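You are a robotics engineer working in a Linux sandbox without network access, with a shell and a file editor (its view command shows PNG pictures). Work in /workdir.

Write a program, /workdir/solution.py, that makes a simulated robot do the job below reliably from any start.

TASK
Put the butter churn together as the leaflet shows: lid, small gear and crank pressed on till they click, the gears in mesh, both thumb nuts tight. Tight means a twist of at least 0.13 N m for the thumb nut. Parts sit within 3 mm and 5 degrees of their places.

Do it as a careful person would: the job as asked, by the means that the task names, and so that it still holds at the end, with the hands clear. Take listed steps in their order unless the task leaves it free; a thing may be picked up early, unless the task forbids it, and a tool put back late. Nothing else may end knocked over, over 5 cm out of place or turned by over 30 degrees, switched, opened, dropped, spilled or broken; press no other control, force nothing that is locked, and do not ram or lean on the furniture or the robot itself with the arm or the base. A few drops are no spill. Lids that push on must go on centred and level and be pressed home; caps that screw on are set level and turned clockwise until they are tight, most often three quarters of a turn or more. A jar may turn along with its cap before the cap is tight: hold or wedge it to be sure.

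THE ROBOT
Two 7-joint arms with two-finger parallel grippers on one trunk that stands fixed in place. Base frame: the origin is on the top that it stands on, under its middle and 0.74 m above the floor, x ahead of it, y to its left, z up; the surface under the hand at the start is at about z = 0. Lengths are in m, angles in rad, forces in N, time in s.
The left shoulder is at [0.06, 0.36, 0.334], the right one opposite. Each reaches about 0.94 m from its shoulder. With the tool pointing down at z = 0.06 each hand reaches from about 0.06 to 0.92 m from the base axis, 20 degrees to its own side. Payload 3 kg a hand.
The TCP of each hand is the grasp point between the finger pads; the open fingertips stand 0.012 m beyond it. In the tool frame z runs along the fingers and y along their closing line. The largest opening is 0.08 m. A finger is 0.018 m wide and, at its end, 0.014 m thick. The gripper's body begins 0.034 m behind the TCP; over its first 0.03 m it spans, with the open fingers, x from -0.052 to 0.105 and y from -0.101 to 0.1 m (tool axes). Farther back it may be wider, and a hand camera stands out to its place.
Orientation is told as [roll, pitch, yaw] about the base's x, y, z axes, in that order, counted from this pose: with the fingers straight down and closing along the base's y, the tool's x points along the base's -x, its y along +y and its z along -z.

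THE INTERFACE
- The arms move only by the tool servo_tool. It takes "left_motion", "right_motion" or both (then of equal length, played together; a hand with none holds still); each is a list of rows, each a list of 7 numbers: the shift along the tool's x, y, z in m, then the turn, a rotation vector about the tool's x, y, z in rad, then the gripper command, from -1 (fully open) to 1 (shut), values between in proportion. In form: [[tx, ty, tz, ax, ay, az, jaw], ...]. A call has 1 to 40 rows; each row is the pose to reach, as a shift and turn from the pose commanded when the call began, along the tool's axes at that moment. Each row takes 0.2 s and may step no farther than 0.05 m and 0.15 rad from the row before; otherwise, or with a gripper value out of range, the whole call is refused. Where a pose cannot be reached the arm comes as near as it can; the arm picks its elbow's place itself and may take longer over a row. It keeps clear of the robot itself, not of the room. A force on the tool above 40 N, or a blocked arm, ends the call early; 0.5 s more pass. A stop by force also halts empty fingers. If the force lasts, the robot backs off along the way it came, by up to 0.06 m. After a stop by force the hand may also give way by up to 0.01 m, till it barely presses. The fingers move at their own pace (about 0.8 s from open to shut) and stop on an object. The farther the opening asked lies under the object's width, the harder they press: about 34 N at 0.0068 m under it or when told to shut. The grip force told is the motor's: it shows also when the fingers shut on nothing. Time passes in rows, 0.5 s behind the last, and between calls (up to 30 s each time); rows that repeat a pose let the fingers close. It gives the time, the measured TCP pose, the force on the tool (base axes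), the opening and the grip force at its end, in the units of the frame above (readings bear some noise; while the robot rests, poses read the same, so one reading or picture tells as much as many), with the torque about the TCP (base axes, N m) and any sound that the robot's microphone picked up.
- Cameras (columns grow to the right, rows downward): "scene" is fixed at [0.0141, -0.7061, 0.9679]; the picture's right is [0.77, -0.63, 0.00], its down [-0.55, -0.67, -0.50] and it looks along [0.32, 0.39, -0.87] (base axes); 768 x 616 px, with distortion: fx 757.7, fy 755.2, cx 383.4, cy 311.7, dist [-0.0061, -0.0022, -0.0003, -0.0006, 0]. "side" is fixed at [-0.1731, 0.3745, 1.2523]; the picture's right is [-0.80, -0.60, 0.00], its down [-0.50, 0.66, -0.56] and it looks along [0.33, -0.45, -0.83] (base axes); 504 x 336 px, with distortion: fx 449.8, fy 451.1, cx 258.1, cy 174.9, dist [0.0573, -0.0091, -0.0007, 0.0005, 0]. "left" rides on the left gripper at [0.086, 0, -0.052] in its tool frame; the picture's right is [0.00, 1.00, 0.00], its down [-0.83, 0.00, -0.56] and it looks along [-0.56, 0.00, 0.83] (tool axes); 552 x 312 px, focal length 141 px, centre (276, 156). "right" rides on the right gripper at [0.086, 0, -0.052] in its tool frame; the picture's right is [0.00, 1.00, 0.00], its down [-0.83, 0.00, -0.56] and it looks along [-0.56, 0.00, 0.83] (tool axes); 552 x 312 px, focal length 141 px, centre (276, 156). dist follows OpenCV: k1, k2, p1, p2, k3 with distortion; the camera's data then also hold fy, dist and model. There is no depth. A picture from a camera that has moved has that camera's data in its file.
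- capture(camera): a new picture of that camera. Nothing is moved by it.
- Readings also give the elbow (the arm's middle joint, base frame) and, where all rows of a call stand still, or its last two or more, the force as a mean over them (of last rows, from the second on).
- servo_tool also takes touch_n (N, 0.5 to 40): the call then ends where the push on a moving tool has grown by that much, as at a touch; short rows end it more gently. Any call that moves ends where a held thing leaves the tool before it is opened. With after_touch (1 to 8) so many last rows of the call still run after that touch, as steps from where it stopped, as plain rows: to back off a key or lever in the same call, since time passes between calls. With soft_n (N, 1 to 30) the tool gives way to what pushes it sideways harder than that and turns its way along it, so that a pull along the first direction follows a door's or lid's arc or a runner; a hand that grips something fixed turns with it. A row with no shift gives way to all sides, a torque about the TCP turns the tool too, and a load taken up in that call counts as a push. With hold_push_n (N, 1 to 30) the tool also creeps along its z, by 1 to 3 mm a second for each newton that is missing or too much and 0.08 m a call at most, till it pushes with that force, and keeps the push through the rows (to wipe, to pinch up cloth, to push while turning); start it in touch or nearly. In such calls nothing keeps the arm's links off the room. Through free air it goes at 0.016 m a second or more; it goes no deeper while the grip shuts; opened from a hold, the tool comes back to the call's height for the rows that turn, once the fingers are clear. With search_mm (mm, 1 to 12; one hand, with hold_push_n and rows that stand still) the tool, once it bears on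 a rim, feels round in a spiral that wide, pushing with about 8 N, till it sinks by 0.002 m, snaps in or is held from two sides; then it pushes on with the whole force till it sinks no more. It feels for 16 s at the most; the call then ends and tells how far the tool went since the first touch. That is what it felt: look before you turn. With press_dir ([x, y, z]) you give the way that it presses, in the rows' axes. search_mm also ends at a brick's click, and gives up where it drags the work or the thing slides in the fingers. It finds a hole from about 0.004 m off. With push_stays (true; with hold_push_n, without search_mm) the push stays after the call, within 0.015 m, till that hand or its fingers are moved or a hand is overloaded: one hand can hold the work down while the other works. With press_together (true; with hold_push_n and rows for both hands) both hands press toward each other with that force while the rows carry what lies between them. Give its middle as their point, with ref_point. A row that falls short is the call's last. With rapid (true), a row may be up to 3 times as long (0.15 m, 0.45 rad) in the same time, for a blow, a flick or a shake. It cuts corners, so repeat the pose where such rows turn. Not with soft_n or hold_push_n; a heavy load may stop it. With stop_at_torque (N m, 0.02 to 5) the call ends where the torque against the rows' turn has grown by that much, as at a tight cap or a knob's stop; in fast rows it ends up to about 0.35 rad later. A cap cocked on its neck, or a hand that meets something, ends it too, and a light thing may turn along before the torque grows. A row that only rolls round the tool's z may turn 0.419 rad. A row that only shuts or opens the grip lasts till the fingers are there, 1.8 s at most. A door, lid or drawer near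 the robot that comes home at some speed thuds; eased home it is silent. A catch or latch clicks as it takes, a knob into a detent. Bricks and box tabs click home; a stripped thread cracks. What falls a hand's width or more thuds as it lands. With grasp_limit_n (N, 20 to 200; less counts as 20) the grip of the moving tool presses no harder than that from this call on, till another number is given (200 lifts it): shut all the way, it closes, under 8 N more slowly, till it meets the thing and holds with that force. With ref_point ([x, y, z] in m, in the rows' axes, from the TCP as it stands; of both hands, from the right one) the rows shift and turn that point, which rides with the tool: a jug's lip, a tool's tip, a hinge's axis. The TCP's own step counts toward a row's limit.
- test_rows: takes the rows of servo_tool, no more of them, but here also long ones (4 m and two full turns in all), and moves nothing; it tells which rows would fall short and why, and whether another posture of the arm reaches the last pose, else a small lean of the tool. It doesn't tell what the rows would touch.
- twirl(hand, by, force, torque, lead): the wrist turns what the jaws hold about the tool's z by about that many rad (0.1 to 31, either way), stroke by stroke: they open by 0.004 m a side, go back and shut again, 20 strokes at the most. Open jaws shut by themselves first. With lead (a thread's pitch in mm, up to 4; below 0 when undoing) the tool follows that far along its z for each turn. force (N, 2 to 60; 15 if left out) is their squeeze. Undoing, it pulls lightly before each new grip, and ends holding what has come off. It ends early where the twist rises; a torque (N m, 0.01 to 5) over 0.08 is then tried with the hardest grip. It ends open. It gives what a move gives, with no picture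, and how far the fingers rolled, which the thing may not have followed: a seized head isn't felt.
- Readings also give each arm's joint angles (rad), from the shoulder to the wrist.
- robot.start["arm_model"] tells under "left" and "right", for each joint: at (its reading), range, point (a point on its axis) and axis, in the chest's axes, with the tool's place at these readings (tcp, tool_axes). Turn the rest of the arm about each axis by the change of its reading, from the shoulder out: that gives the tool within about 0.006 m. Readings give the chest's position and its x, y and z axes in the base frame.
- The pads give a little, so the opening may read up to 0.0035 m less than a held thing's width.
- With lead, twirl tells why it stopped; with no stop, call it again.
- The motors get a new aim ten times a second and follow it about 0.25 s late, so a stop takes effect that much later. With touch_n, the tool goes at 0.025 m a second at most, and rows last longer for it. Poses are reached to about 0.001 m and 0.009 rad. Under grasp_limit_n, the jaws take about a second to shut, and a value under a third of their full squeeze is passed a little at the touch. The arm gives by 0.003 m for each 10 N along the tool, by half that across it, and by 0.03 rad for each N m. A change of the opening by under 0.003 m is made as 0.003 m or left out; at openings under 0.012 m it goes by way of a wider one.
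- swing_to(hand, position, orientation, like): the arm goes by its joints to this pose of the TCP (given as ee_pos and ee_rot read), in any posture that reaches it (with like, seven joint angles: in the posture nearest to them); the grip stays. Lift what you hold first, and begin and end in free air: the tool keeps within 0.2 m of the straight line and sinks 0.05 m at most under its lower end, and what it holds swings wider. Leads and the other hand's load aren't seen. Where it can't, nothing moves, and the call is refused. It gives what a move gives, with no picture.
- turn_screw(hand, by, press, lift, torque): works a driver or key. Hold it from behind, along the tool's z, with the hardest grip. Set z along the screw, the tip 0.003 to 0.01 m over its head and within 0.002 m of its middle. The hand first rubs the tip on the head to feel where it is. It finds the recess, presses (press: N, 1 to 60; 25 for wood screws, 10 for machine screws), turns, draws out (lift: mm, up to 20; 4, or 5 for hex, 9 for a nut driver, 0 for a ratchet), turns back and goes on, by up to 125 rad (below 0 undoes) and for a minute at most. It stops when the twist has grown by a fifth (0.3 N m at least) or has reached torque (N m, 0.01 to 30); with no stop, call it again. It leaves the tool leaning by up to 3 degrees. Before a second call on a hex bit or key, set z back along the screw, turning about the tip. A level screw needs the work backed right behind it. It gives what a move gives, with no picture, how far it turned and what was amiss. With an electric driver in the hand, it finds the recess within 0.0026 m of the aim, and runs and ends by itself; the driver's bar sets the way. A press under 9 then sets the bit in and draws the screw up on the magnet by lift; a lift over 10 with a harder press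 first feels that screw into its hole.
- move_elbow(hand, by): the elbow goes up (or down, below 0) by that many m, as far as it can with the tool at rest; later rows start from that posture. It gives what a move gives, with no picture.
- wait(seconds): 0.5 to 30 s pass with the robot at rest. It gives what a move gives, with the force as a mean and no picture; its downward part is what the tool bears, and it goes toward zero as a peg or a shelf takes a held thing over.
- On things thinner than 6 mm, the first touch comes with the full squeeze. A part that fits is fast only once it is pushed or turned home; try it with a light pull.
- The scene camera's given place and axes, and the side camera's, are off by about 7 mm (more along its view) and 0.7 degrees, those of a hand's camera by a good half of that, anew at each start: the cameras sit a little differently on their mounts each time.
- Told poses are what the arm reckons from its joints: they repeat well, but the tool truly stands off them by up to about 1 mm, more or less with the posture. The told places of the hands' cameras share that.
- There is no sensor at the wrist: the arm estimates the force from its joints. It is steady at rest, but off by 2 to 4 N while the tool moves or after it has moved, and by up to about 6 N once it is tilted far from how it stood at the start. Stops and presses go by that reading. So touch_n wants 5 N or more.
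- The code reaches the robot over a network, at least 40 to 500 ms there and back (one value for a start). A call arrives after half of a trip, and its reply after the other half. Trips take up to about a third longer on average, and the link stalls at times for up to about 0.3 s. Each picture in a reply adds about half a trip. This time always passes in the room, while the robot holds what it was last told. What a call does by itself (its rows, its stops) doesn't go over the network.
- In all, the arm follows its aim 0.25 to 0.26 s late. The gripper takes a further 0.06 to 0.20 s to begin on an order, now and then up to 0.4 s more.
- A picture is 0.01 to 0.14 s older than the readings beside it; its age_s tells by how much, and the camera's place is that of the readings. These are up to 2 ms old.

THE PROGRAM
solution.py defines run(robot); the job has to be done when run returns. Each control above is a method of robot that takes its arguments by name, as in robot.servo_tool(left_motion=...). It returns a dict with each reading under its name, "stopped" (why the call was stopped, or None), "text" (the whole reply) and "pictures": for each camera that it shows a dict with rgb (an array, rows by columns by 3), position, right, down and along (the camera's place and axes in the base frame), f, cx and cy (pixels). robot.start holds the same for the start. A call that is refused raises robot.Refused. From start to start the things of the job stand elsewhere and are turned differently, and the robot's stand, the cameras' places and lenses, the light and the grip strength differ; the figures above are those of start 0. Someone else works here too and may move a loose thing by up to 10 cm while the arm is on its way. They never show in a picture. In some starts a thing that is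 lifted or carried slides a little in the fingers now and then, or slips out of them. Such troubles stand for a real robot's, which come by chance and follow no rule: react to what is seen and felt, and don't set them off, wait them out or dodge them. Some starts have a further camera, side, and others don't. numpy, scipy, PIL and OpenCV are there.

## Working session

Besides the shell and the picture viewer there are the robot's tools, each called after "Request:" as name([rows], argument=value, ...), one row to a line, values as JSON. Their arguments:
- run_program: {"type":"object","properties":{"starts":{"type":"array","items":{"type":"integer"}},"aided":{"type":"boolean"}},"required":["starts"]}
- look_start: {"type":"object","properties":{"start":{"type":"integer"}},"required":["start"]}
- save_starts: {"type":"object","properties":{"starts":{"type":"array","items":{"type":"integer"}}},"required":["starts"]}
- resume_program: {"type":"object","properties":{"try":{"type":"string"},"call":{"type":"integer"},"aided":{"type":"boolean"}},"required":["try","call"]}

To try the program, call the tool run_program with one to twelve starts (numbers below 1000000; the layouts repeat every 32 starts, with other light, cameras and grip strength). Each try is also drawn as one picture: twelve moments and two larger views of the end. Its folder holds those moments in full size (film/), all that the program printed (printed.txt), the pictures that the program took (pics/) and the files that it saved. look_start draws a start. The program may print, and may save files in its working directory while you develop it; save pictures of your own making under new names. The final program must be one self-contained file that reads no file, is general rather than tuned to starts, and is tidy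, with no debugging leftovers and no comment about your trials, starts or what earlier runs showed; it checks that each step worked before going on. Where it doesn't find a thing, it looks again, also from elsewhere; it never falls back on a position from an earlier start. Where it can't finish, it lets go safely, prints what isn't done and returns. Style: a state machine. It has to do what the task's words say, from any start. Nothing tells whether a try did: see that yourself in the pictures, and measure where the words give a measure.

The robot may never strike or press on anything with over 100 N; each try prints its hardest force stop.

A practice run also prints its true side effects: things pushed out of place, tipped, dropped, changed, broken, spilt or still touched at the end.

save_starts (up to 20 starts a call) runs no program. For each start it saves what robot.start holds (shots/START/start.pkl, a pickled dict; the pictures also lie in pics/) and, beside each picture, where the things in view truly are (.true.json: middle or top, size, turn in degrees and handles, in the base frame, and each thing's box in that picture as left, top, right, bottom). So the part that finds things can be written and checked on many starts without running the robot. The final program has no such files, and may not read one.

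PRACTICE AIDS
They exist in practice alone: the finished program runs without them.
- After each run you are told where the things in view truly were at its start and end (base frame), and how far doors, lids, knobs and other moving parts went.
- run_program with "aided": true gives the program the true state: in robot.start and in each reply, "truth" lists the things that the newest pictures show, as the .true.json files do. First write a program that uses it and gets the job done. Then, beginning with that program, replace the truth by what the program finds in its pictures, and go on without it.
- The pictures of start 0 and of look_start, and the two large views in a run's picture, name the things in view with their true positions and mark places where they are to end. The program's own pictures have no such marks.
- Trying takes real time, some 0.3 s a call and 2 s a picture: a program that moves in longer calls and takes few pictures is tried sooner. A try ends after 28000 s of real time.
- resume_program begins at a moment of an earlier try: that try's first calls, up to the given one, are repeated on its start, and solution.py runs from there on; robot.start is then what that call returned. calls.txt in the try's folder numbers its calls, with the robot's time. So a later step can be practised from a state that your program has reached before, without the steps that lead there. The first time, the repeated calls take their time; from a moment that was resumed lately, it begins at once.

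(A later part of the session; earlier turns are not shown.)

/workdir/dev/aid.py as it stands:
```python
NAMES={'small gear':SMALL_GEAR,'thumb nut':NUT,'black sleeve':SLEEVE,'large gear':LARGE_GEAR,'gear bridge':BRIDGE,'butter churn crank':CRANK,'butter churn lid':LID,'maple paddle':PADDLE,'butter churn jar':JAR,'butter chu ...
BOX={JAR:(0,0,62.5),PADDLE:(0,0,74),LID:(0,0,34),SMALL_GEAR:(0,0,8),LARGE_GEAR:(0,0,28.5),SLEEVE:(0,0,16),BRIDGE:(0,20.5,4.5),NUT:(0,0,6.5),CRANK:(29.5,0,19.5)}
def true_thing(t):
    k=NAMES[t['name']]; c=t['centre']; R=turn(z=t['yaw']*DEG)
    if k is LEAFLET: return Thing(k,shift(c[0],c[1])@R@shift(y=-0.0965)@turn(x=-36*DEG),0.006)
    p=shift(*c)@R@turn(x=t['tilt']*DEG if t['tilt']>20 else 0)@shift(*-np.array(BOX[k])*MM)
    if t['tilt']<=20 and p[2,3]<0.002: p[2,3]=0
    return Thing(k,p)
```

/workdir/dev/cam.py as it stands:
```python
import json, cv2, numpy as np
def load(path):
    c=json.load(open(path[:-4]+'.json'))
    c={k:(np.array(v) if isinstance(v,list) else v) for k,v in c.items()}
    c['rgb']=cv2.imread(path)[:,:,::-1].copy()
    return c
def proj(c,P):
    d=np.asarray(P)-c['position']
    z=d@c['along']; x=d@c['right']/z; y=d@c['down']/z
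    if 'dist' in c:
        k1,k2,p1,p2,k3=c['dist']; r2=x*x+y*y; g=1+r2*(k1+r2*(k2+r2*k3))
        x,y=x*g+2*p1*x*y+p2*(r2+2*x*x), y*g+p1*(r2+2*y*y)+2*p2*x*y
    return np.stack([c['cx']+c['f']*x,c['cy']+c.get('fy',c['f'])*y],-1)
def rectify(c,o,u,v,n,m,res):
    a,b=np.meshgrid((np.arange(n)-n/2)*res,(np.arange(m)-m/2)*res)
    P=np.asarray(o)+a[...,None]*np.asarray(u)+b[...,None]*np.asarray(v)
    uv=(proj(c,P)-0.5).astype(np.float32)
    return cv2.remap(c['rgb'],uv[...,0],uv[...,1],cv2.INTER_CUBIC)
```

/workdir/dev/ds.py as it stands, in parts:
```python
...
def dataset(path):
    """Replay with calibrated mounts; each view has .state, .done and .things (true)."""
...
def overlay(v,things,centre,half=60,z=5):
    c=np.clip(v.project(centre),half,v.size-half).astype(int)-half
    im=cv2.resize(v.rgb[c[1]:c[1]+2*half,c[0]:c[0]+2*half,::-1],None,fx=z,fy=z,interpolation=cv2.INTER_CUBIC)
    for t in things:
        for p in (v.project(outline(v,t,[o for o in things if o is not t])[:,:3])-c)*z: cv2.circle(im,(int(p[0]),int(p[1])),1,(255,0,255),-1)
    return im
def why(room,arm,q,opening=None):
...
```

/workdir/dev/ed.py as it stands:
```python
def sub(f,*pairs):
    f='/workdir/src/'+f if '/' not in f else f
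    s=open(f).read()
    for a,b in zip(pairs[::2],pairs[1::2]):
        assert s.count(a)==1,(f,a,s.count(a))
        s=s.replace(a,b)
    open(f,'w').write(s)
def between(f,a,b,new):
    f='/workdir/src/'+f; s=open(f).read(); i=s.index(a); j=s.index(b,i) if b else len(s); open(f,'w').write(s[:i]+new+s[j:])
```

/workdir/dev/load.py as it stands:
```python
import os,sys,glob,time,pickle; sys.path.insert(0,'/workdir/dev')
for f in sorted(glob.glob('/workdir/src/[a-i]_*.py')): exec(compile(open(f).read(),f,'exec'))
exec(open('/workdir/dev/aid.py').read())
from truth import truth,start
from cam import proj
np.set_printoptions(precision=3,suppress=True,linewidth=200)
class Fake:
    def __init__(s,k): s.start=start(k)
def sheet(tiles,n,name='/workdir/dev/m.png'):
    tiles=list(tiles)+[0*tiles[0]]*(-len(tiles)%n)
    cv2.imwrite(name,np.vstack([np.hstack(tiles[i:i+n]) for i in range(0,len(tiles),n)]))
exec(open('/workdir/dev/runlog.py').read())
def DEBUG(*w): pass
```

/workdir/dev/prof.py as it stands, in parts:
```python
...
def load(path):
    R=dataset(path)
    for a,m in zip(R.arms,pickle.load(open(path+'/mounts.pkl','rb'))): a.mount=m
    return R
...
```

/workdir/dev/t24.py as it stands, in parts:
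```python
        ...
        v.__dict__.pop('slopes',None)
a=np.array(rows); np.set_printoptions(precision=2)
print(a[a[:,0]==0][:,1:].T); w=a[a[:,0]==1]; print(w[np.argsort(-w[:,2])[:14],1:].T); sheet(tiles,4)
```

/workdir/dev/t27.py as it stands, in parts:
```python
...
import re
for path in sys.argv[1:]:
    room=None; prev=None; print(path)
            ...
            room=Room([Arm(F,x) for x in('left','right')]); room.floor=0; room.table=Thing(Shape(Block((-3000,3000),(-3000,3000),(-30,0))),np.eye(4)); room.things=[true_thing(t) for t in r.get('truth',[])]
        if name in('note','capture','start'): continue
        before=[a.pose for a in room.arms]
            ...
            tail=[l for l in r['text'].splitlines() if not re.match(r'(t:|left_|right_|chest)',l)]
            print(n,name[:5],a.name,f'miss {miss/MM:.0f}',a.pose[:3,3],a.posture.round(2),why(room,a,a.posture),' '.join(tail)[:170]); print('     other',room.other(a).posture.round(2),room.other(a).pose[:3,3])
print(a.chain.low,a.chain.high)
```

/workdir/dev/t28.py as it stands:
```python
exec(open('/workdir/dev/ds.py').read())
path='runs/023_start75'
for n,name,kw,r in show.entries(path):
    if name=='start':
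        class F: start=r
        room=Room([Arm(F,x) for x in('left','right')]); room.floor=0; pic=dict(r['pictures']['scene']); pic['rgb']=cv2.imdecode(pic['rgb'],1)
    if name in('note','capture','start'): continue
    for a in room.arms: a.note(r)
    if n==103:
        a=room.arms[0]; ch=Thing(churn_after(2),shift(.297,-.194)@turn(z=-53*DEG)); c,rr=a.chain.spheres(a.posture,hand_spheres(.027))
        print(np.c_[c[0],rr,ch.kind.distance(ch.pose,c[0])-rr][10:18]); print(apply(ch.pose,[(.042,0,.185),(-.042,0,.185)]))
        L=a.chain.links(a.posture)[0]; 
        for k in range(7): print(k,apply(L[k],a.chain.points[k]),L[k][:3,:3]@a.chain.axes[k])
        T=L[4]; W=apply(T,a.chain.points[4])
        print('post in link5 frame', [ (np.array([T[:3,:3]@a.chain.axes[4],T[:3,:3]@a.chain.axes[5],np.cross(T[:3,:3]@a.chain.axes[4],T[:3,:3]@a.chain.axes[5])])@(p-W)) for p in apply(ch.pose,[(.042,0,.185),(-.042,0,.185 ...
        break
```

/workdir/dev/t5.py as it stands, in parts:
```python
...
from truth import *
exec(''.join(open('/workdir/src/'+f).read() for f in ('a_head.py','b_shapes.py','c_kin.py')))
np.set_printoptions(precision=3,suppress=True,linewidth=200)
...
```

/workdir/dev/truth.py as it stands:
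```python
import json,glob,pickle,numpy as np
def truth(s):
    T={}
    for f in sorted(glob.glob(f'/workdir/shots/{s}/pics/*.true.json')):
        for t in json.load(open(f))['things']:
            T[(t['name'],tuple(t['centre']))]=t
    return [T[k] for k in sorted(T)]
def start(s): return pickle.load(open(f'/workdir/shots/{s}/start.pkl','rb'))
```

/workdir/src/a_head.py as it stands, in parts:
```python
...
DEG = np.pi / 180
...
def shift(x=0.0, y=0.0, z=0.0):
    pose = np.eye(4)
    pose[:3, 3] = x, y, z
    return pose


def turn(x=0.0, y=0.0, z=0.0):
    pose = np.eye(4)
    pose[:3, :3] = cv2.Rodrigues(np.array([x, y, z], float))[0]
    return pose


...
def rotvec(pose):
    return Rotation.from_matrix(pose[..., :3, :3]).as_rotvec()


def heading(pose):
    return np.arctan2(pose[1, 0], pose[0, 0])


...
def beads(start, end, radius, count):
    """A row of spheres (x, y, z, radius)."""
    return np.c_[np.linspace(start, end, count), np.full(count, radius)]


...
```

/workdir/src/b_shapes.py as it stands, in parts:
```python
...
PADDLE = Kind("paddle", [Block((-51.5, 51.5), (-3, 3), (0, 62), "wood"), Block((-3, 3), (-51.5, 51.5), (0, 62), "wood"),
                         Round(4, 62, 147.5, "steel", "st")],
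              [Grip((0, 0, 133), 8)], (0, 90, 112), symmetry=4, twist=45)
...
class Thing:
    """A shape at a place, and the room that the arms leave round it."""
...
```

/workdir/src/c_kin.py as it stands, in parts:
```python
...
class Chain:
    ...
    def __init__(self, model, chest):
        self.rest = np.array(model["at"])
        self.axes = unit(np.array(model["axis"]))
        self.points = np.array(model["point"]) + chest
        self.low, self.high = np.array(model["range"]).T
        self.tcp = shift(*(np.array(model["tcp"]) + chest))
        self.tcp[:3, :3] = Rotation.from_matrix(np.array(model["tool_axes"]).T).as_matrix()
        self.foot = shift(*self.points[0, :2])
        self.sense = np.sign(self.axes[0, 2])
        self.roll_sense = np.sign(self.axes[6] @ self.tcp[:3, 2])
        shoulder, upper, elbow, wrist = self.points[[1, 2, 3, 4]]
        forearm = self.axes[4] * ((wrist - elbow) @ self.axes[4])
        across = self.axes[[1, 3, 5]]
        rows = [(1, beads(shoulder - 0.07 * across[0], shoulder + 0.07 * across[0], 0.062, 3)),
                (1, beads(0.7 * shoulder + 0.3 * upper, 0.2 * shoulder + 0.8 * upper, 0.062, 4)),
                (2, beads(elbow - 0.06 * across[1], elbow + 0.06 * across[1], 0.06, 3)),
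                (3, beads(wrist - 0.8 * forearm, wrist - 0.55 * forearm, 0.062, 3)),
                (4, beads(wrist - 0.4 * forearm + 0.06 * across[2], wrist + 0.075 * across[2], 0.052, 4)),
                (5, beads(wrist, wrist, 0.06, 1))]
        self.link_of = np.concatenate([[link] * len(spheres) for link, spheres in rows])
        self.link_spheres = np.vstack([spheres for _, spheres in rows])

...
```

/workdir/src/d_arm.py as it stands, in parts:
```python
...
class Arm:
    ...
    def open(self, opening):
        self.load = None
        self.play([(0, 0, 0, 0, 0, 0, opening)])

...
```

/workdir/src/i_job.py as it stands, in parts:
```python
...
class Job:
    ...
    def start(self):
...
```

View /workdir/dev/m.png

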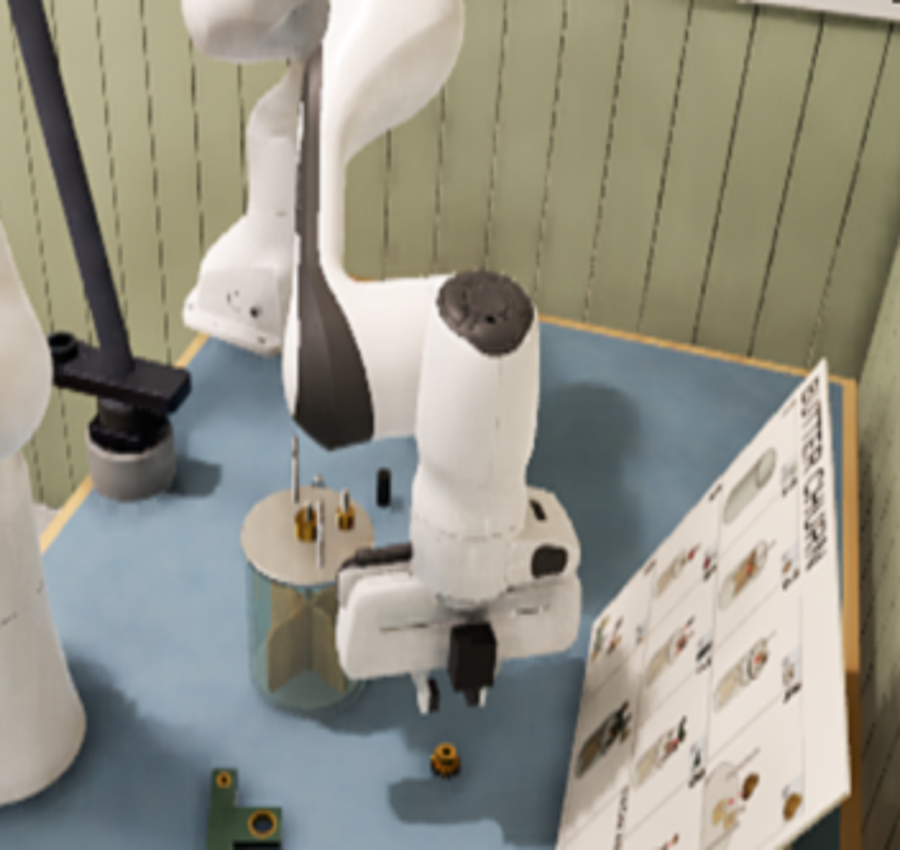

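```bash
cd /workdir && sed -i 's/^path=.runs\/023_start75./np.set_printoptions(precision=3); &/' dev/t28.py && python dev/t28.py; python - <<'EOF'
exec(open('/workdir/dev/load.py').read())
print(start(0)['arm_model']['left'])
EOF
```

```text
[[ 0.284  0.006  0.452  0.062  0.252]
 [ 0.302 -0.023  0.419  0.062  0.21 ]
 [ 0.321 -0.051  0.385  0.062  0.17 ]
 [ 0.394 -0.053  0.344  0.052  0.174]
 [ 0.418 -0.08   0.308  0.052  0.143]
 [ 0.442 -0.108  0.272  0.052  0.119]
 [ 0.466 -0.136  0.236  0.052  0.107]
 [ 0.403 -0.177  0.236  0.06   0.046]]
[[ 0.322 -0.228  0.185]
 [ 0.272 -0.16   0.185]]
0 [0.06  0.36  0.334] [ 0.  0. -1.]
1 [0.06  0.36  0.334] [ 0.848  0.53  -0.   ]
2 [0.197 0.141 0.515] [-0.434  0.695 -0.574]
3 [0.223 0.101 0.448] [0.844 0.537 0.011]
4 [ 0.403 -0.177  0.236] [-0.388  0.595  0.703]
5 [ 0.403 -0.177  0.236] [0.838 0.545 0.001]
6 [ 0.452 -0.252  0.131] [-0.01   0.012  1.   ]
post in link5 frame [array([-0.035, -0.095,  0.037]), array([ 0.025, -0.101,  0.096])]
{'at': [0.57788, 0.55152, 0.07016, 1.37253, -0.03962, 1.21911, 0.65083], 'range': [[-2.86234, 2.86234], [-1.72788, 1.72788], [-2.86234, 2.86234], [0.10472, 3.03687], [-2.86234, 2.86234], [-0.57596, 3.12414], [-3.64774, 2.07694]], 'point': [[0.06, 0.36, 0.0], [0.06, 0.36, 0.0], [0.1987, 0.2695, 0.2692], [0.2543, 0.2264, 0.2261], [0.5655, -0.0067, 0.1711], [0.5655, -0.0067, 0.1711], [0.6355, -0.0601, 0.0641]], 'axis': [[0.0, 0.0, -1.0], [0.5462, 0.8376, 0.0], [-0.4389, 0.2862, -0.8517], [0.595, 0.8029, -0.0368], [-0.7466, 0.569, 0.3447], [0.6063, 0.7953, 0.0003], [-0.0001, -0.0004, 1.0]], 'slides': [False, False, False, False, False, False, False], 'tcp': [0.6355, -0.06, -0.0359], 'tool_axes': [[-1.0, 0.0005, -0.0001], [0.0005, 1.0, 0.0004], [0.0001, 0.0004, -1.0]]}
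```

```bash
cd /workdir && python - <<'EOF'
exec(open('/workdir/dev/load.py').read())
print(start(0)['arm_model']['right']['axis'], start(0)['arm_model']['right']['at'])
exec(open('/workdir/dev/ed.py').read())
sub('c_kin.py',"""                (4, beads(wrist - 0.4 * forearm + 0.06 * across[2], wrist + 0.075 * across[2], 0.052, 4)),
                (5, beads(wrist, wrist, 0.06, 1))]""","""                (4, beads(wrist - 0.45 * forearm - 0.05 * across[2], wrist - 0.14 * forearm - 0.085 * across[2], 0.047, 3)),
                (4, beads(wrist - 0.09 * across[2], wrist - 0.005 * across[2], 0.056, 3))]""")
sub('/workdir/dev/t27.py',"        if name in('note'","""        if name=='capture' and r.get('truth'):
            new=[true_thing(t) for t in r['truth']]; room.things=[t for t in room.things if t.kind not in [u.kind for u in new]]+new
        if name in('note'""", "for path in sys","np.set_printoptions(precision=2)\nfor path in sys","print(n,name[:5]","(path[-2:]!='75' or n<110) and not(miss<0.008 and not st) and print(n,name[:5]","[:170]); print('     other'","[:200],'\\n     other'","why(room,a,a.posture),' '.join(tail)","why(room,a,a.posture),' '.join(l for l in tail if 'allow' not in l and 'so far' not in l)")
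EOF
export OMP_NUM_THREADS=1; python dev/t27.py runs/023_start{71,75,77,78} | cut -c1-420 | head -50
```

```text
[[0.0, 0.0, 1.0], [0.2805, 0.9599, 0.0], [-0.4333, 0.1266, 0.8923], [0.2796, 0.9601, -0.0004], [0.8971, -0.2614, -0.3562], [0.2799, 0.96, 0.0003], [0.0022, -0.0003, -1.0]] [-0.28431, -0.46845, 0.00105, 2.40349, 0.00087, 1.20445, -0.28239]
runs/023_start71
262 servo left miss 36 [ 0.47 -0.36  0.08] [ 1.06  1.15  0.01  0.99 -0.07  0.72  0.23] [(-12.8, 'large gear', 16), (20.2, 'lid', 16), (34.8, 'small gear', 16)] the left forearm leant on something, up to 59 N stopped in row 2 (left hand): the arm was blocked (forearm on something outside); the commanded pose is now the measured one 
     other [ 0.01  0.07 -0.02  1.22  0.    1.84 -0.  ] [ 0.6  -0.36  0.62]
runs/023_start75
103 servo left miss 12 [ 0.45 -0.25  0.03] [ 1.01  0.96 -0.01  1.39  0.01  0.78  1.26] [(-10.2, 'lid', 16), (-1.2, 'small gear', 28), (18.3, 'floor', 28)] the left forearm leant on something, up to 36 N 
     other [-2.28  0.07 -0.08  1.23  0.01  1.84 -1.57] [-0.32 -0.74  0.62]
106 servo left miss 11 [ 0.45 -0.25  0.25] [ 1.01  0.64 -0.01  1.36  0.    1.13  1.26] [(114.6, 'lid', 80), (141.7, 'jar', 28), (160.1, 'paddle', 80)] the left forearm leant on something, up to 35 N 
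     other [-2.28  0.07 -0.08  1.23  0.01  1.84 -1.57] [-0.32 -0.74  0.62]
runs/023_start77
451 servo left miss 114 [ 0.25 -0.32  0.19] [ 1.08  1.21  0.49  0.55 -0.18  1.9   0.56] [(-7.2, 'other', 16), (23.2, 'pedR', 16), (36.6, 'thumb nut', 62)] left hand out of reach, approached as far as the arm can: row 2 (row 2: the arm would meet the other arm; short by 0.01 m and 0.0 rad) the left forearm leant on something, up to 22 N stopped in row 2  
     other [-1.65  0.07 -0.19  1.23  0.01  1.84 -1.58] [-0.08 -0.88  0.62]
504 servo left miss 98 [ 0.25 -0.31  0.17] [ 1.03  1.27  0.66  0.51 -0.34  1.93  0.59] [(-8.4, 'other', 16), (23.7, 'thumb nut', 62), (30.1, 'lid', 62)] left hand out of reach, approached as far as the arm can: row 2 (row 2: the arm would meet the other arm; short by 0.02 m and 0.0 rad) the left forearm leant on something, up to 17 N stopped in row 2  
     other [-1.64  0.07 -0.21  1.23  0.02  1.84 -1.58] [-0.08 -0.88  0.62]
557 servo left miss 113 [ 0.25 -0.31  0.19] [ 1.07  1.2   0.5   0.57 -0.19  1.9   0.56] [(-6.3, 'other', 16), (25.0, 'pedR', 16), (37.0, 'thumb nut', 62)] left hand out of reach, approached as far as the arm can: row 2 (row 2: the arm would meet the other arm; short by 0.019 m and 0.0 rad) the right upper arm leant on something, up to 16 N stopped in ro 
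     other [-1.62  0.07 -0.23  1.23  0.02  1.84 -1.58] [-0.08 -0.88  0.62]
runs/023_start78
83 servo left miss 21 [ 0.24 -0.41  0.17] [ 0.6   1.34  1.23  1.13 -0.75  1.1   2.04] [(-0.6, 'other', 16), (46.6, 'pedR', 80), (122.8, 'lid', 78)] stopped in row 9 (left hand): the arm was blocked (arm near the other arm); the commanded pose is now the measured one 
     other [-1.47  0.07 -0.11  1.22  0.01  1.85 -1.58] [ 0.06 -0.9   0.62]
[-2.86 -1.73 -2.86  0.1  -2.86 -0.58 -3.65] [2.86 1.73 2.86 3.04 2.86 3.12 2.08]
```

```bash
cd /workdir && cat dev/t18.py; for s in 71 77 78; do python dev/show.py runs/023_start$s stroke,firm,height | grep -A0 "TIGHTEN" | sed 's/<PICK.*<TIGHTEN/<T/' | tr -s ' ' | cut -c1-1500; done
```

```text
import sys; sys.path.insert(0,'dev')
from show import *
for k in (35,40,51,60):
    print('==',k); st=None; line=''; free=[]
    for n,name,kw,r in entries(f'runs/022_start{k}'):
        if name=='note':
            if r[1]=='state':
                if st=='TIGHTEN': print(line); print('   open-finger Mz mean %.2f sd %.2f n %d'%(np.mean(free),np.std(free),len(free)), 't',r[0]-t0); line=''; free=[]; show=2
                st=r[2]; t0=r[0]
            if st=='TIGHTEN' and r[1]=='stroke': line+=f" {r[2]}{'!' if r[3] else ''}"
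            if st=='TIGHTEN' and r[1]=='firm': line+=f" [{np.mean(r[3][3:]):.2f} F{r[4]}]"; last=r
        elif name=='capture':
            j=[t for t in r.get('truth') or [] if t['name'].endswith('lid')]
            if j and st in('AIM','CHECK') and j[0]['centre'][2]>0.1:
                s=(j[0]['centre'],j[0]['yaw'])
                if s!=globals().get('ps'): print('   lid',st,n,s)
                ps=s
        elif st=='TIGHTEN':
            s='left' if 'left_motion' in kw else 'right'
            if r[s+'_finger_gap']>0.03: free.append(r[s+'_moment'][2])
 <PLAN7 c373 t753> <T c397 t797> stroke 4.6 False 0.09 6 24.1; stroke 9.2 False 0.04 5 23.8; stroke 10.2 True 0.0 1 23.5; firm 0.08 [ 0. -0.12 0.09 0.02 0.01 -0.03 0.01 -0.15 0.1 -0.09 0.08] 19 1.8; stroke 11.6 False 0.16 19 23.5; stroke 16.2 False 0.07 5 23.5; stroke 20.8 False 0.24 5 23.8; stroke 25.4 False 0.09 7 24.1; stroke 30.0 False -0.05 7 23.5; stroke 33.7 False 0.0 5 23.8; firm 0.07 [ 0. -0. -0.03 -0. 0.08 -0. -0. 0.01 0.04 -0.01 -0.04 0.03 0.04 0.09 0.27 0.18 0.24 0.16 0.24 0.21] 19 1.6; stroke 35.7 False 0.28 19 23.8; <CHECK c495 t951> height 1.53 [ 0.2 0.3 -0.5];
--
 <PLAN8 c519 t991> <T c537 t1022> stroke 4.6 False 0.21 6 23.5; stroke 9.1 False 0.2 6 23.8; stroke 13.7 False 0.14 7 23.8; stroke 18.2 False 0.03 7 23.5; stroke 22.7 False 0.01 7 24.1; stroke 27.3 False 0.11 6 23.8; stroke 31.8 False 0.12 7 23.5; stroke 33.8 False 0.01 8 23.8; firm 0.03 [ 0. -0. 0.01 -0.02 0.01 -0.01 0.06 0.11 0.05 0.12 0.12 0.18 0.14 0.16 0.08 0.2 0.24 0.22 0.24] 18 0.0; stroke 35.4 False 0.27 18 23.5; <CHECK c612 t1154> height 1.58 [-0. 0.3 0.2];
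 <PLAN7 c312 t644> <T c336 t687> stroke 3.7 False 0.03 5 24.0; stroke 7.4 False 0.03 4 23.5; stroke 11.1 False 0.02 4 24.0; stroke 14.7 False -0.01 4 23.5; stroke 18.4 False 0.04 1 24.0; stroke 22.1 False 0.05 3 23.5; stroke 25.8 False 0.0 2 24.0; stroke 26.1 True -0.01 -1 23.5; firm -0.02 [ 0. -0.04 0.04 0.02 -0.02 0.09 0. 0.11 -0.01 0.05 0.07] 18 1.1; stroke 27.5 False 0.05 18 23.8; stroke 31.1 False 0.04 4 24.0; stroke 33.7 False -0.08 8 23.5; firm -0.02 [ 0. -0.07 0.01 0.08 0.02 -0.06 -0. -0.02 0.06 0.05 0.04 0.15 0.14 0.24 0.1 0.11 0.09 0.15 0.12 0.32 0.24 0.32] 16 0.9; stroke 35.8 False 0.3 16 23.5; <CHECK c440 t860> height 1.75 [ 0.4 0.2 -0. ];
--
 <PLAN8 c625 t1238> <T c642 t1264> stroke 3.8 False 0.17 8 24.0; stroke 7.6 False 0.04 10 23.5; stroke 11.5 False 0.0 7 24.0; stroke 15.3 False -0.01 7 23.5; stroke 19.0 False 0.03 10 24.0; stroke 22.8 False -0.01 9 23.5; stroke 26.6 False 0.08 8 24.0; stroke 30.4 False 0.03 8 23.5; stroke 33.8 False -0.04 10 24.0; firm 0.01 [ 0. 0.04 0.01 0.01 0. -0.04 0.12 0.06 0.08 0. -0.04 0. 0.08 0.05 0.02 -0.01 0.11 0.06 0.02 0.04 -0.01 0.14 0.17 0.29 0.23 0.31 0.24] 21 0.8; stroke 36.9 False 0.25 21 23.5; <CHECK c726 t1409> height 1.5 [ 0.1 0.1 -0.2];
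 <PLAN7 c306 t729> <T c327 t777> stroke 4.8 False -0.19 9 23.5; stroke 9.6 False -0.2 7 24.0; stroke 14.4 False -0.15 8 24.0; stroke 19.3 False -0.14 6 23.5; stroke 24.1 False -0.23 8 24.0; stroke 29.0 False -0.09 8 23.8; stroke 33.8 False -0.28 8 23.5; firm -0.15 [ 0. -0.02 -0.07 -0.04 -0.08 0.04 -0.02 0.06 -0.18 0.03 -0.01 -0.11 0.04 0.02 0.09 0.08 0.03 -0.04 0.02 -0.01 0.02 0.11 -0. -0.04 -0.04 0.01 0.11 0.16 0.14 0.19 0.43 0.32 0.4 ] 20 0.9; stroke 37.9 False 0.25 20 23.5; <CHECK c407 t930> height 1.29 [-0.1 -0.1 0.4];
--
 <PLAN8 c428 t969> <T c448 t1008> stroke 4.8 False -0.02 9 23.5; stroke 9.6 False -0.14 7 24.0; stroke 14.5 False -0.35 6 24.0; stroke 19.3 False -0.13 6 23.5; stroke 24.1 False -0.21 7 24.0; stroke 24.4 True -0.26 1 23.8; firm -0.13 [ 0. -0.01 0.08 -0.1 -0.06 0.02 0.12 -0.06 -0.07 -0.05 -0.12] 18 1.2; stroke 25.8 False -0.25 18 23.5; stroke 30.7 False -0.08 6 23.8; stroke 33.9 False -0.17 8 23.5; firm -0.15 [ 0. -0.17 -0.02 -0.06 0.1 -0.07 -0.06 -0.04 -0.04 -0.08 -0.2 0.01 -0.08 -0.17 -0.03 0.19 -0.14 -0.01 0.04 -0.22 -0.12 -0.03 -0.09 -0.02 -0.1 0.01 -0.08 0.13 0.2 0.25 0.01 0.17 0.41
```

```bash
cd /workdir && python dev/show.py runs/023_start71 locate,polish,take,calls 0 60 | cut -c1-900 | grep -A14 "PLAN0" | head -18; cat dev/plantest.py dev/pt.sh
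```

```text
 <PLAN0 c22 t34> <PICK c22 t34>
  23 servo l 1 {} p=[476.1 119.8 319.9] r=[ 0.1 -0.1 30.1] F=[0.2 0.2 0.1] Mz=0.24 g=19.4 
  24 swing r 0 {} p=[ 388.1 -788.1  619.8] r=[-0.1  0.1 -7.4] F=[ 1.5 -1.3 -0.5] Mz=0.13 g=79.9 
  25 swing r 0 {} p=[ 599.8 -360.7  619.8] r=[ 0.2  0.1 -0.1] F=[ 1.4 -0.6  1.3] Mz=-0.12 g=79.9 
  26 swing l 0 {} p=[285.8 -80.8 317. ] r=[  0.3  -0.1 -30.1] F=[ 0.6 -0.4  0.4] Mz=-0.05 g=19.4 
  27 servo l 1 {} p=[286.1 -80.4 316. ] r=[ -0.5   0.2 -30. ] F=[-0.5 -0.3  0.3] Mz=0.02 g=19.4  polish paddle [(112, 0.51, 0.73), (90, 0.37, 0.58)]; locate paddle [(1.16), (0.51)] [285.8 -81.    0. ] 0;
  29 servo l 3 {} p=[286.3 -80.6 192.4] r=[  0.1  -0.2 -29.9] F=[ 0.9  1.7 -0.3] Mz=0.13 g=19.4  polish paddle [(90, 0.59, 0.82), (112, 0.38, 0.64)]; locate paddle [(1.07), (0.59)] [289.3 -78.2   0. ] 0;
  31 servo l 2 {} p=[289.1 -77.6 162.9] r=[  0.2   0.  -29.9] F=[1.1 0.2 0.4] Mz=0.29 g=19.4 
  32 servo l 7 {'touch_n': 9} p=[289.5 -78.5 137.8] r=[  0.2   0.  -29.9] F=[1.8 1.  0.4] Mz=0.24 g=19.4 
  33 servo l 1 {} p=[289.6 -78.4 137.9] r=[ -0.2  -0.2 -29.9] F=[1.4 0.7 0.7] Mz=0.15 g=0.0  take 0.0 [  0.9   0.5 137.9];
 <RECOVER c33 t79>
  34 servo l 1 {} p=[289.6 -78.4 137.9] r=[ -0.2  -0.2 -29.9] F=[1.4 0.6 0.7] Mz=0.15 g=11.9 
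  35 servo l 4 {} p=[290.7 -78.9 317.3] r=[ -0.1   0.2 -29.9] F=[ 0.2  0.5 -0.4] Mz=-0.11 g=11.9 
 <SURVEY c35 t82>
  36 swing l 0 {} p=[424.1 150.  620. ] r=[-0.2 -0.2 59.8] F=[ 1.6 -0.5 -0.2] Mz=0.14 g=11.9 
import os,sys,glob,time,pickle; sys.path.insert(0,'/workdir/dev')
for f in ['a_head','b_shapes','c_kin','d_arm','e_room','f_plan']: exec(compile(open(f'/workdir/src/{f}.py').read(),f,'exec'))
exec(open('/workdir/dev/aid.py').read())
from truth import truth,start
class Fake:
    def __init__(s,k): s.start=start(k)
loose=lambda room,kind:[t for t in room.things if t.kind is kind]
def table_of(s):
    lf=[t for t in truth(s) if 'leaflet' in t['name']][0]
    return pickle.load(open('/workdir/dev/tables.pkl','rb'))[s]
def go(room,arm,q,state):
    other=room.arms[1-room.arms.index(arm)]
    n=0
    if np.abs(other.posture-other.parked).max()>1e-6:
        n+=len(room.route(other,other.parked)); other.posture=other.parked
    try: r=room.route(arm,q)
    except Trouble: print('noroute',arm.name,why(room,arm,arm.posture,arm.gap),why(room,arm,q,arm.gap),arm.posture.round(2),q.round(2)); raise
    arm.posture=q; return len(r)
def why(room,arm,q,opening):
    c,r=arm.chain.spheres(q,hand_spheres(opening)); c=c[0]; other=room.arms[1-room.arms.index(arm)]; out=[]
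    for k,(n,o) in enumerate(room.walls()): d=o-c@n-r; out.append((d.min(),f'wall{k}',d.argmin()))
    d=c[:,2]-r; out.append((d.min(),'floor',d.argmin()))
    for th,name in [(t,t.kind.name) for t in room.things]+list(zip(room.fixtures,('mast','pedL','pedR')))+[(other.body(other.parked,0.08),'other')]:
        d=th.kind.distance(th.pose,c)-r-th.margin
        if th.pose is arm.chain.foot: d[:13]=9
        out.append((d.min(),name,d.argmin()))
    return [(round(a*1e3,1),b,int(c)) for a,b,c in sorted(out)[:3]]
def diagnose(room,kind):
  for th in loose(room,kind):
    th.margin=0.0005
    for arm in room.arms:
      for grip in kind.grips:
        R=[]
        for yaw in grasp_yaws(th,grip):
            for lean in np.arange(-30,61,15)*DEG:
                T=grasp_pose(th,grip,yaw,lean)[None]; q,ok=arm.chain.solve(T,arm.chain.guess(T,0))
                if ok[0]: w=why(room,arm,q,grip.width*MM+SPARE); R.append((min(w[0][0],1),round(yaw/DEG),round(lean/DEG),round(float(arm.chain.slack(q)[0]),2),w))
        R.sort(key=lambda r:-r[0]+abs(r[2])*1e-3); print(kind.name,th.pose[:3,3].round(3),arm.name,len(R))
        for r in R[:3]: print('   ',str(r[1:]).replace('np.float64',''))
def diagfit(room,P,step):
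    th=Thing(step.kind,np.eye(4)); print('churn',room.churn.pose[:3,3].round(3))
    for arm in room.arms:
      for grip in step.kind.grips:
        if not grip.fits: continue
        R=[]
        for yaw in grasp_yaws(th,grip)[::12 if grip.across is None else 1]:
          for seat,_ in P.seats(step):
            for sw in (0,0.5,-0.5):
              W=[]
              for rise in (0,(step.entry-step.seat[2])*MM+LOOK_RISE):
                T=(shift(z=rise)@seat@grasp_pose(th,grip,yaw,0))[None]; q,ok=arm.chain.solve(T,arm.chain.guess(T,sw))
                W.append((why(room,arm,q,grip.width*MM+SPARE)[0] if ok[0] else (-999,'ik',0),round(float(arm.chain.slack(q)[0]),2)))
              R.append((min(W[0][0][0],W[1][0][0]),round(heading(T[0]@DOWN)/DEG),sw,W))
        R.sort(key=lambda r:-r[0]); print('fit',arm.name)
        for r in R[:4]: print('   ',str(r[1:]).replace('np.float64',''))
for s in map(int,sys.argv[1:]):
    t0=time.time(); rb=Fake(s); arms=[Arm(rb,n) for n in ('left','right')]; room=Room(arms); P=Planner(room)
    (cx,cy,yaw,hx,hy)=table_of(s)
    room.table=Thing(Shape(Block((-hx/MM,hx/MM),(-hy/MM,hy/MM),(-30,0))),shift(cx,cy)@turn(z=yaw))
    room.floor=0
    room.things=[true_thing(t) for t in truth(s)]
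    for a in arms[::-1]:
        T=a.pose.copy(); T[2,3]=max(T[2,3],0.36); a.parked=a.posture=a.chain.solve(T[None],a.posture)[0][0]
    jar=loose(room,JAR)[0]
    for a in arms[::-1]:
        room.park(a,jar.pose[:3,3])
        try: room.route(a,a.parked)
        except Trouble: print(s,'no parking',a.name,why(room,a,a.posture,0.08),a.parked)
        if os.environ.get('WHY'): print(a.name,'parks',a.parked.round(2))
        a.posture=a.parked
    room.churn=jar; jar.margin=0.002
    out=f'{s}: park {[a.chain.tool(a.parked)[0,:3,3].round(2).tolist() for a in arms]} '
    try:
        for step in STEPS:
            for k in range(6):
                pick=P.choose(step,loose(room,step.kind)); arm=pick.lane.arm; th=pick.thing; direct=pick.direct
                arm.gap=pick.grip.width*MM+SPARE
                try: n1=go(room,arm,pick.lane.posture,0)
                except Trouble: room.barred.append(pick.lane); out+='X '; continue
                room.things.remove(th); arm.load=th; arm.hold=pick.hold; arm.grip=pick.grip
                lane=(P.fitting if direct else P.staging)(arm,step,pick.grip,arm.hold); n2=go(room,arm,lane.posture,0); th.pose=lane.pose@arm.hold
                if direct:
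                    if step.kind is LID: jar.pose=shift(*jar.pose[:3,3])@turn(z=heading(th.pose))
                    jar.kind=churn_after([x is step for x in STEPS].index(True)+1)
                else: th.pose=shift(*th.pose[:2,3])@turn(z=heading(th.pose)); room.things.append(th)
                arm.load=None; ln=lambda T:f'{np.degrees(np.arctan2(T[2,0],-T[2,2])):.0f}'
                out+=f"{step.kind.name[:3]}{arm.name[0].upper()}"+('' if direct else f"~({ln(pick.lane.pose)},{ln(lane.pose)})")+(f'[{lane.sweep:.1f}]' if lane.sweep else '')+(f'<{n1},{n2}>' if n1+n2>3 else '')+(f'!{room.leeway*1e3:.0f}' if room.leeway else '')+' '
                if direct: break
            else: out+='LOOP '; break
    except Trouble as e:
        out+=f'FAIL {e}'
        if os.environ.get('WHY'): diagnose(room,step.kind) if os.environ['WHY']=='1' else diagfit(room,P,step)
    print(out,f'{time.time()-t0:.0f}s',flush=True)
export OMP_NUM_THREADS=1; cd /workdir
python dev/plantest.py $(seq 0 15) > /tmp/a.txt 2>&1 & python dev/plantest.py $(seq 16 31) > /tmp/b.txt 2>&1; wait; cat /tmp/a.txt /tmp/b.txt | sed 's/park.*\]\] //; s/np.float64//g'
```

```bash
cd /workdir && cat > /tmp/v.py <<'EOF'
exec(open('/workdir/dev/ds.py').read())
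R=dataset('runs/023_start71'); tiles=[]
for v in R.views:
    if 26<v.n<50:
        print(v.n,[(t['centre'],t['yaw']) for t in v.truth if 'paddle' in t['name']])
        if v.n in(28,30): 
            t=[t for t in v.things if t.kind is PADDLE][0]; u=Thing(PADDLE,shift(0.2893,-.0782)@turn(z=heading(t.pose)))
            tiles+=[overlay(v,[t],t.centre+(0,0,.02),70,4),overlay(v,[u],t.centre+(0,0,.02),70,4)]
print([a.mount[:3,3]*1e3 for a in R.arms],[rotvec(a.mount)/DEG for a in R.arms])
sheet(tiles,2)
EOF
export OMP_NUM_THREADS=1; python /tmp/v.py
```

```text
28 [([0.286, -0.081, 0.074], -132.0)]
30 [([0.298, -0.073, 0.074], -132.0)]
39 [([0.345, -0.045, 0.074], -132.0)]
41 [([0.345, -0.045, 0.074], -132.0)]
43 [([0.345, -0.045, 0.074], -132.0)]
45 [([0.345, -0.045, 0.074], -132.0)]
47 [([0.345, -0.045, 0.074], -132.0)]
49 [([0.345, -0.045, 0.074], -132.0)]
[array([-1.1,  5.2,  7. ]), array([ 2.8, -0.5, -1.6])] [array([0.1, 0.2, 0.4]), array([ 0.1, -0.5,  0.1])]
```

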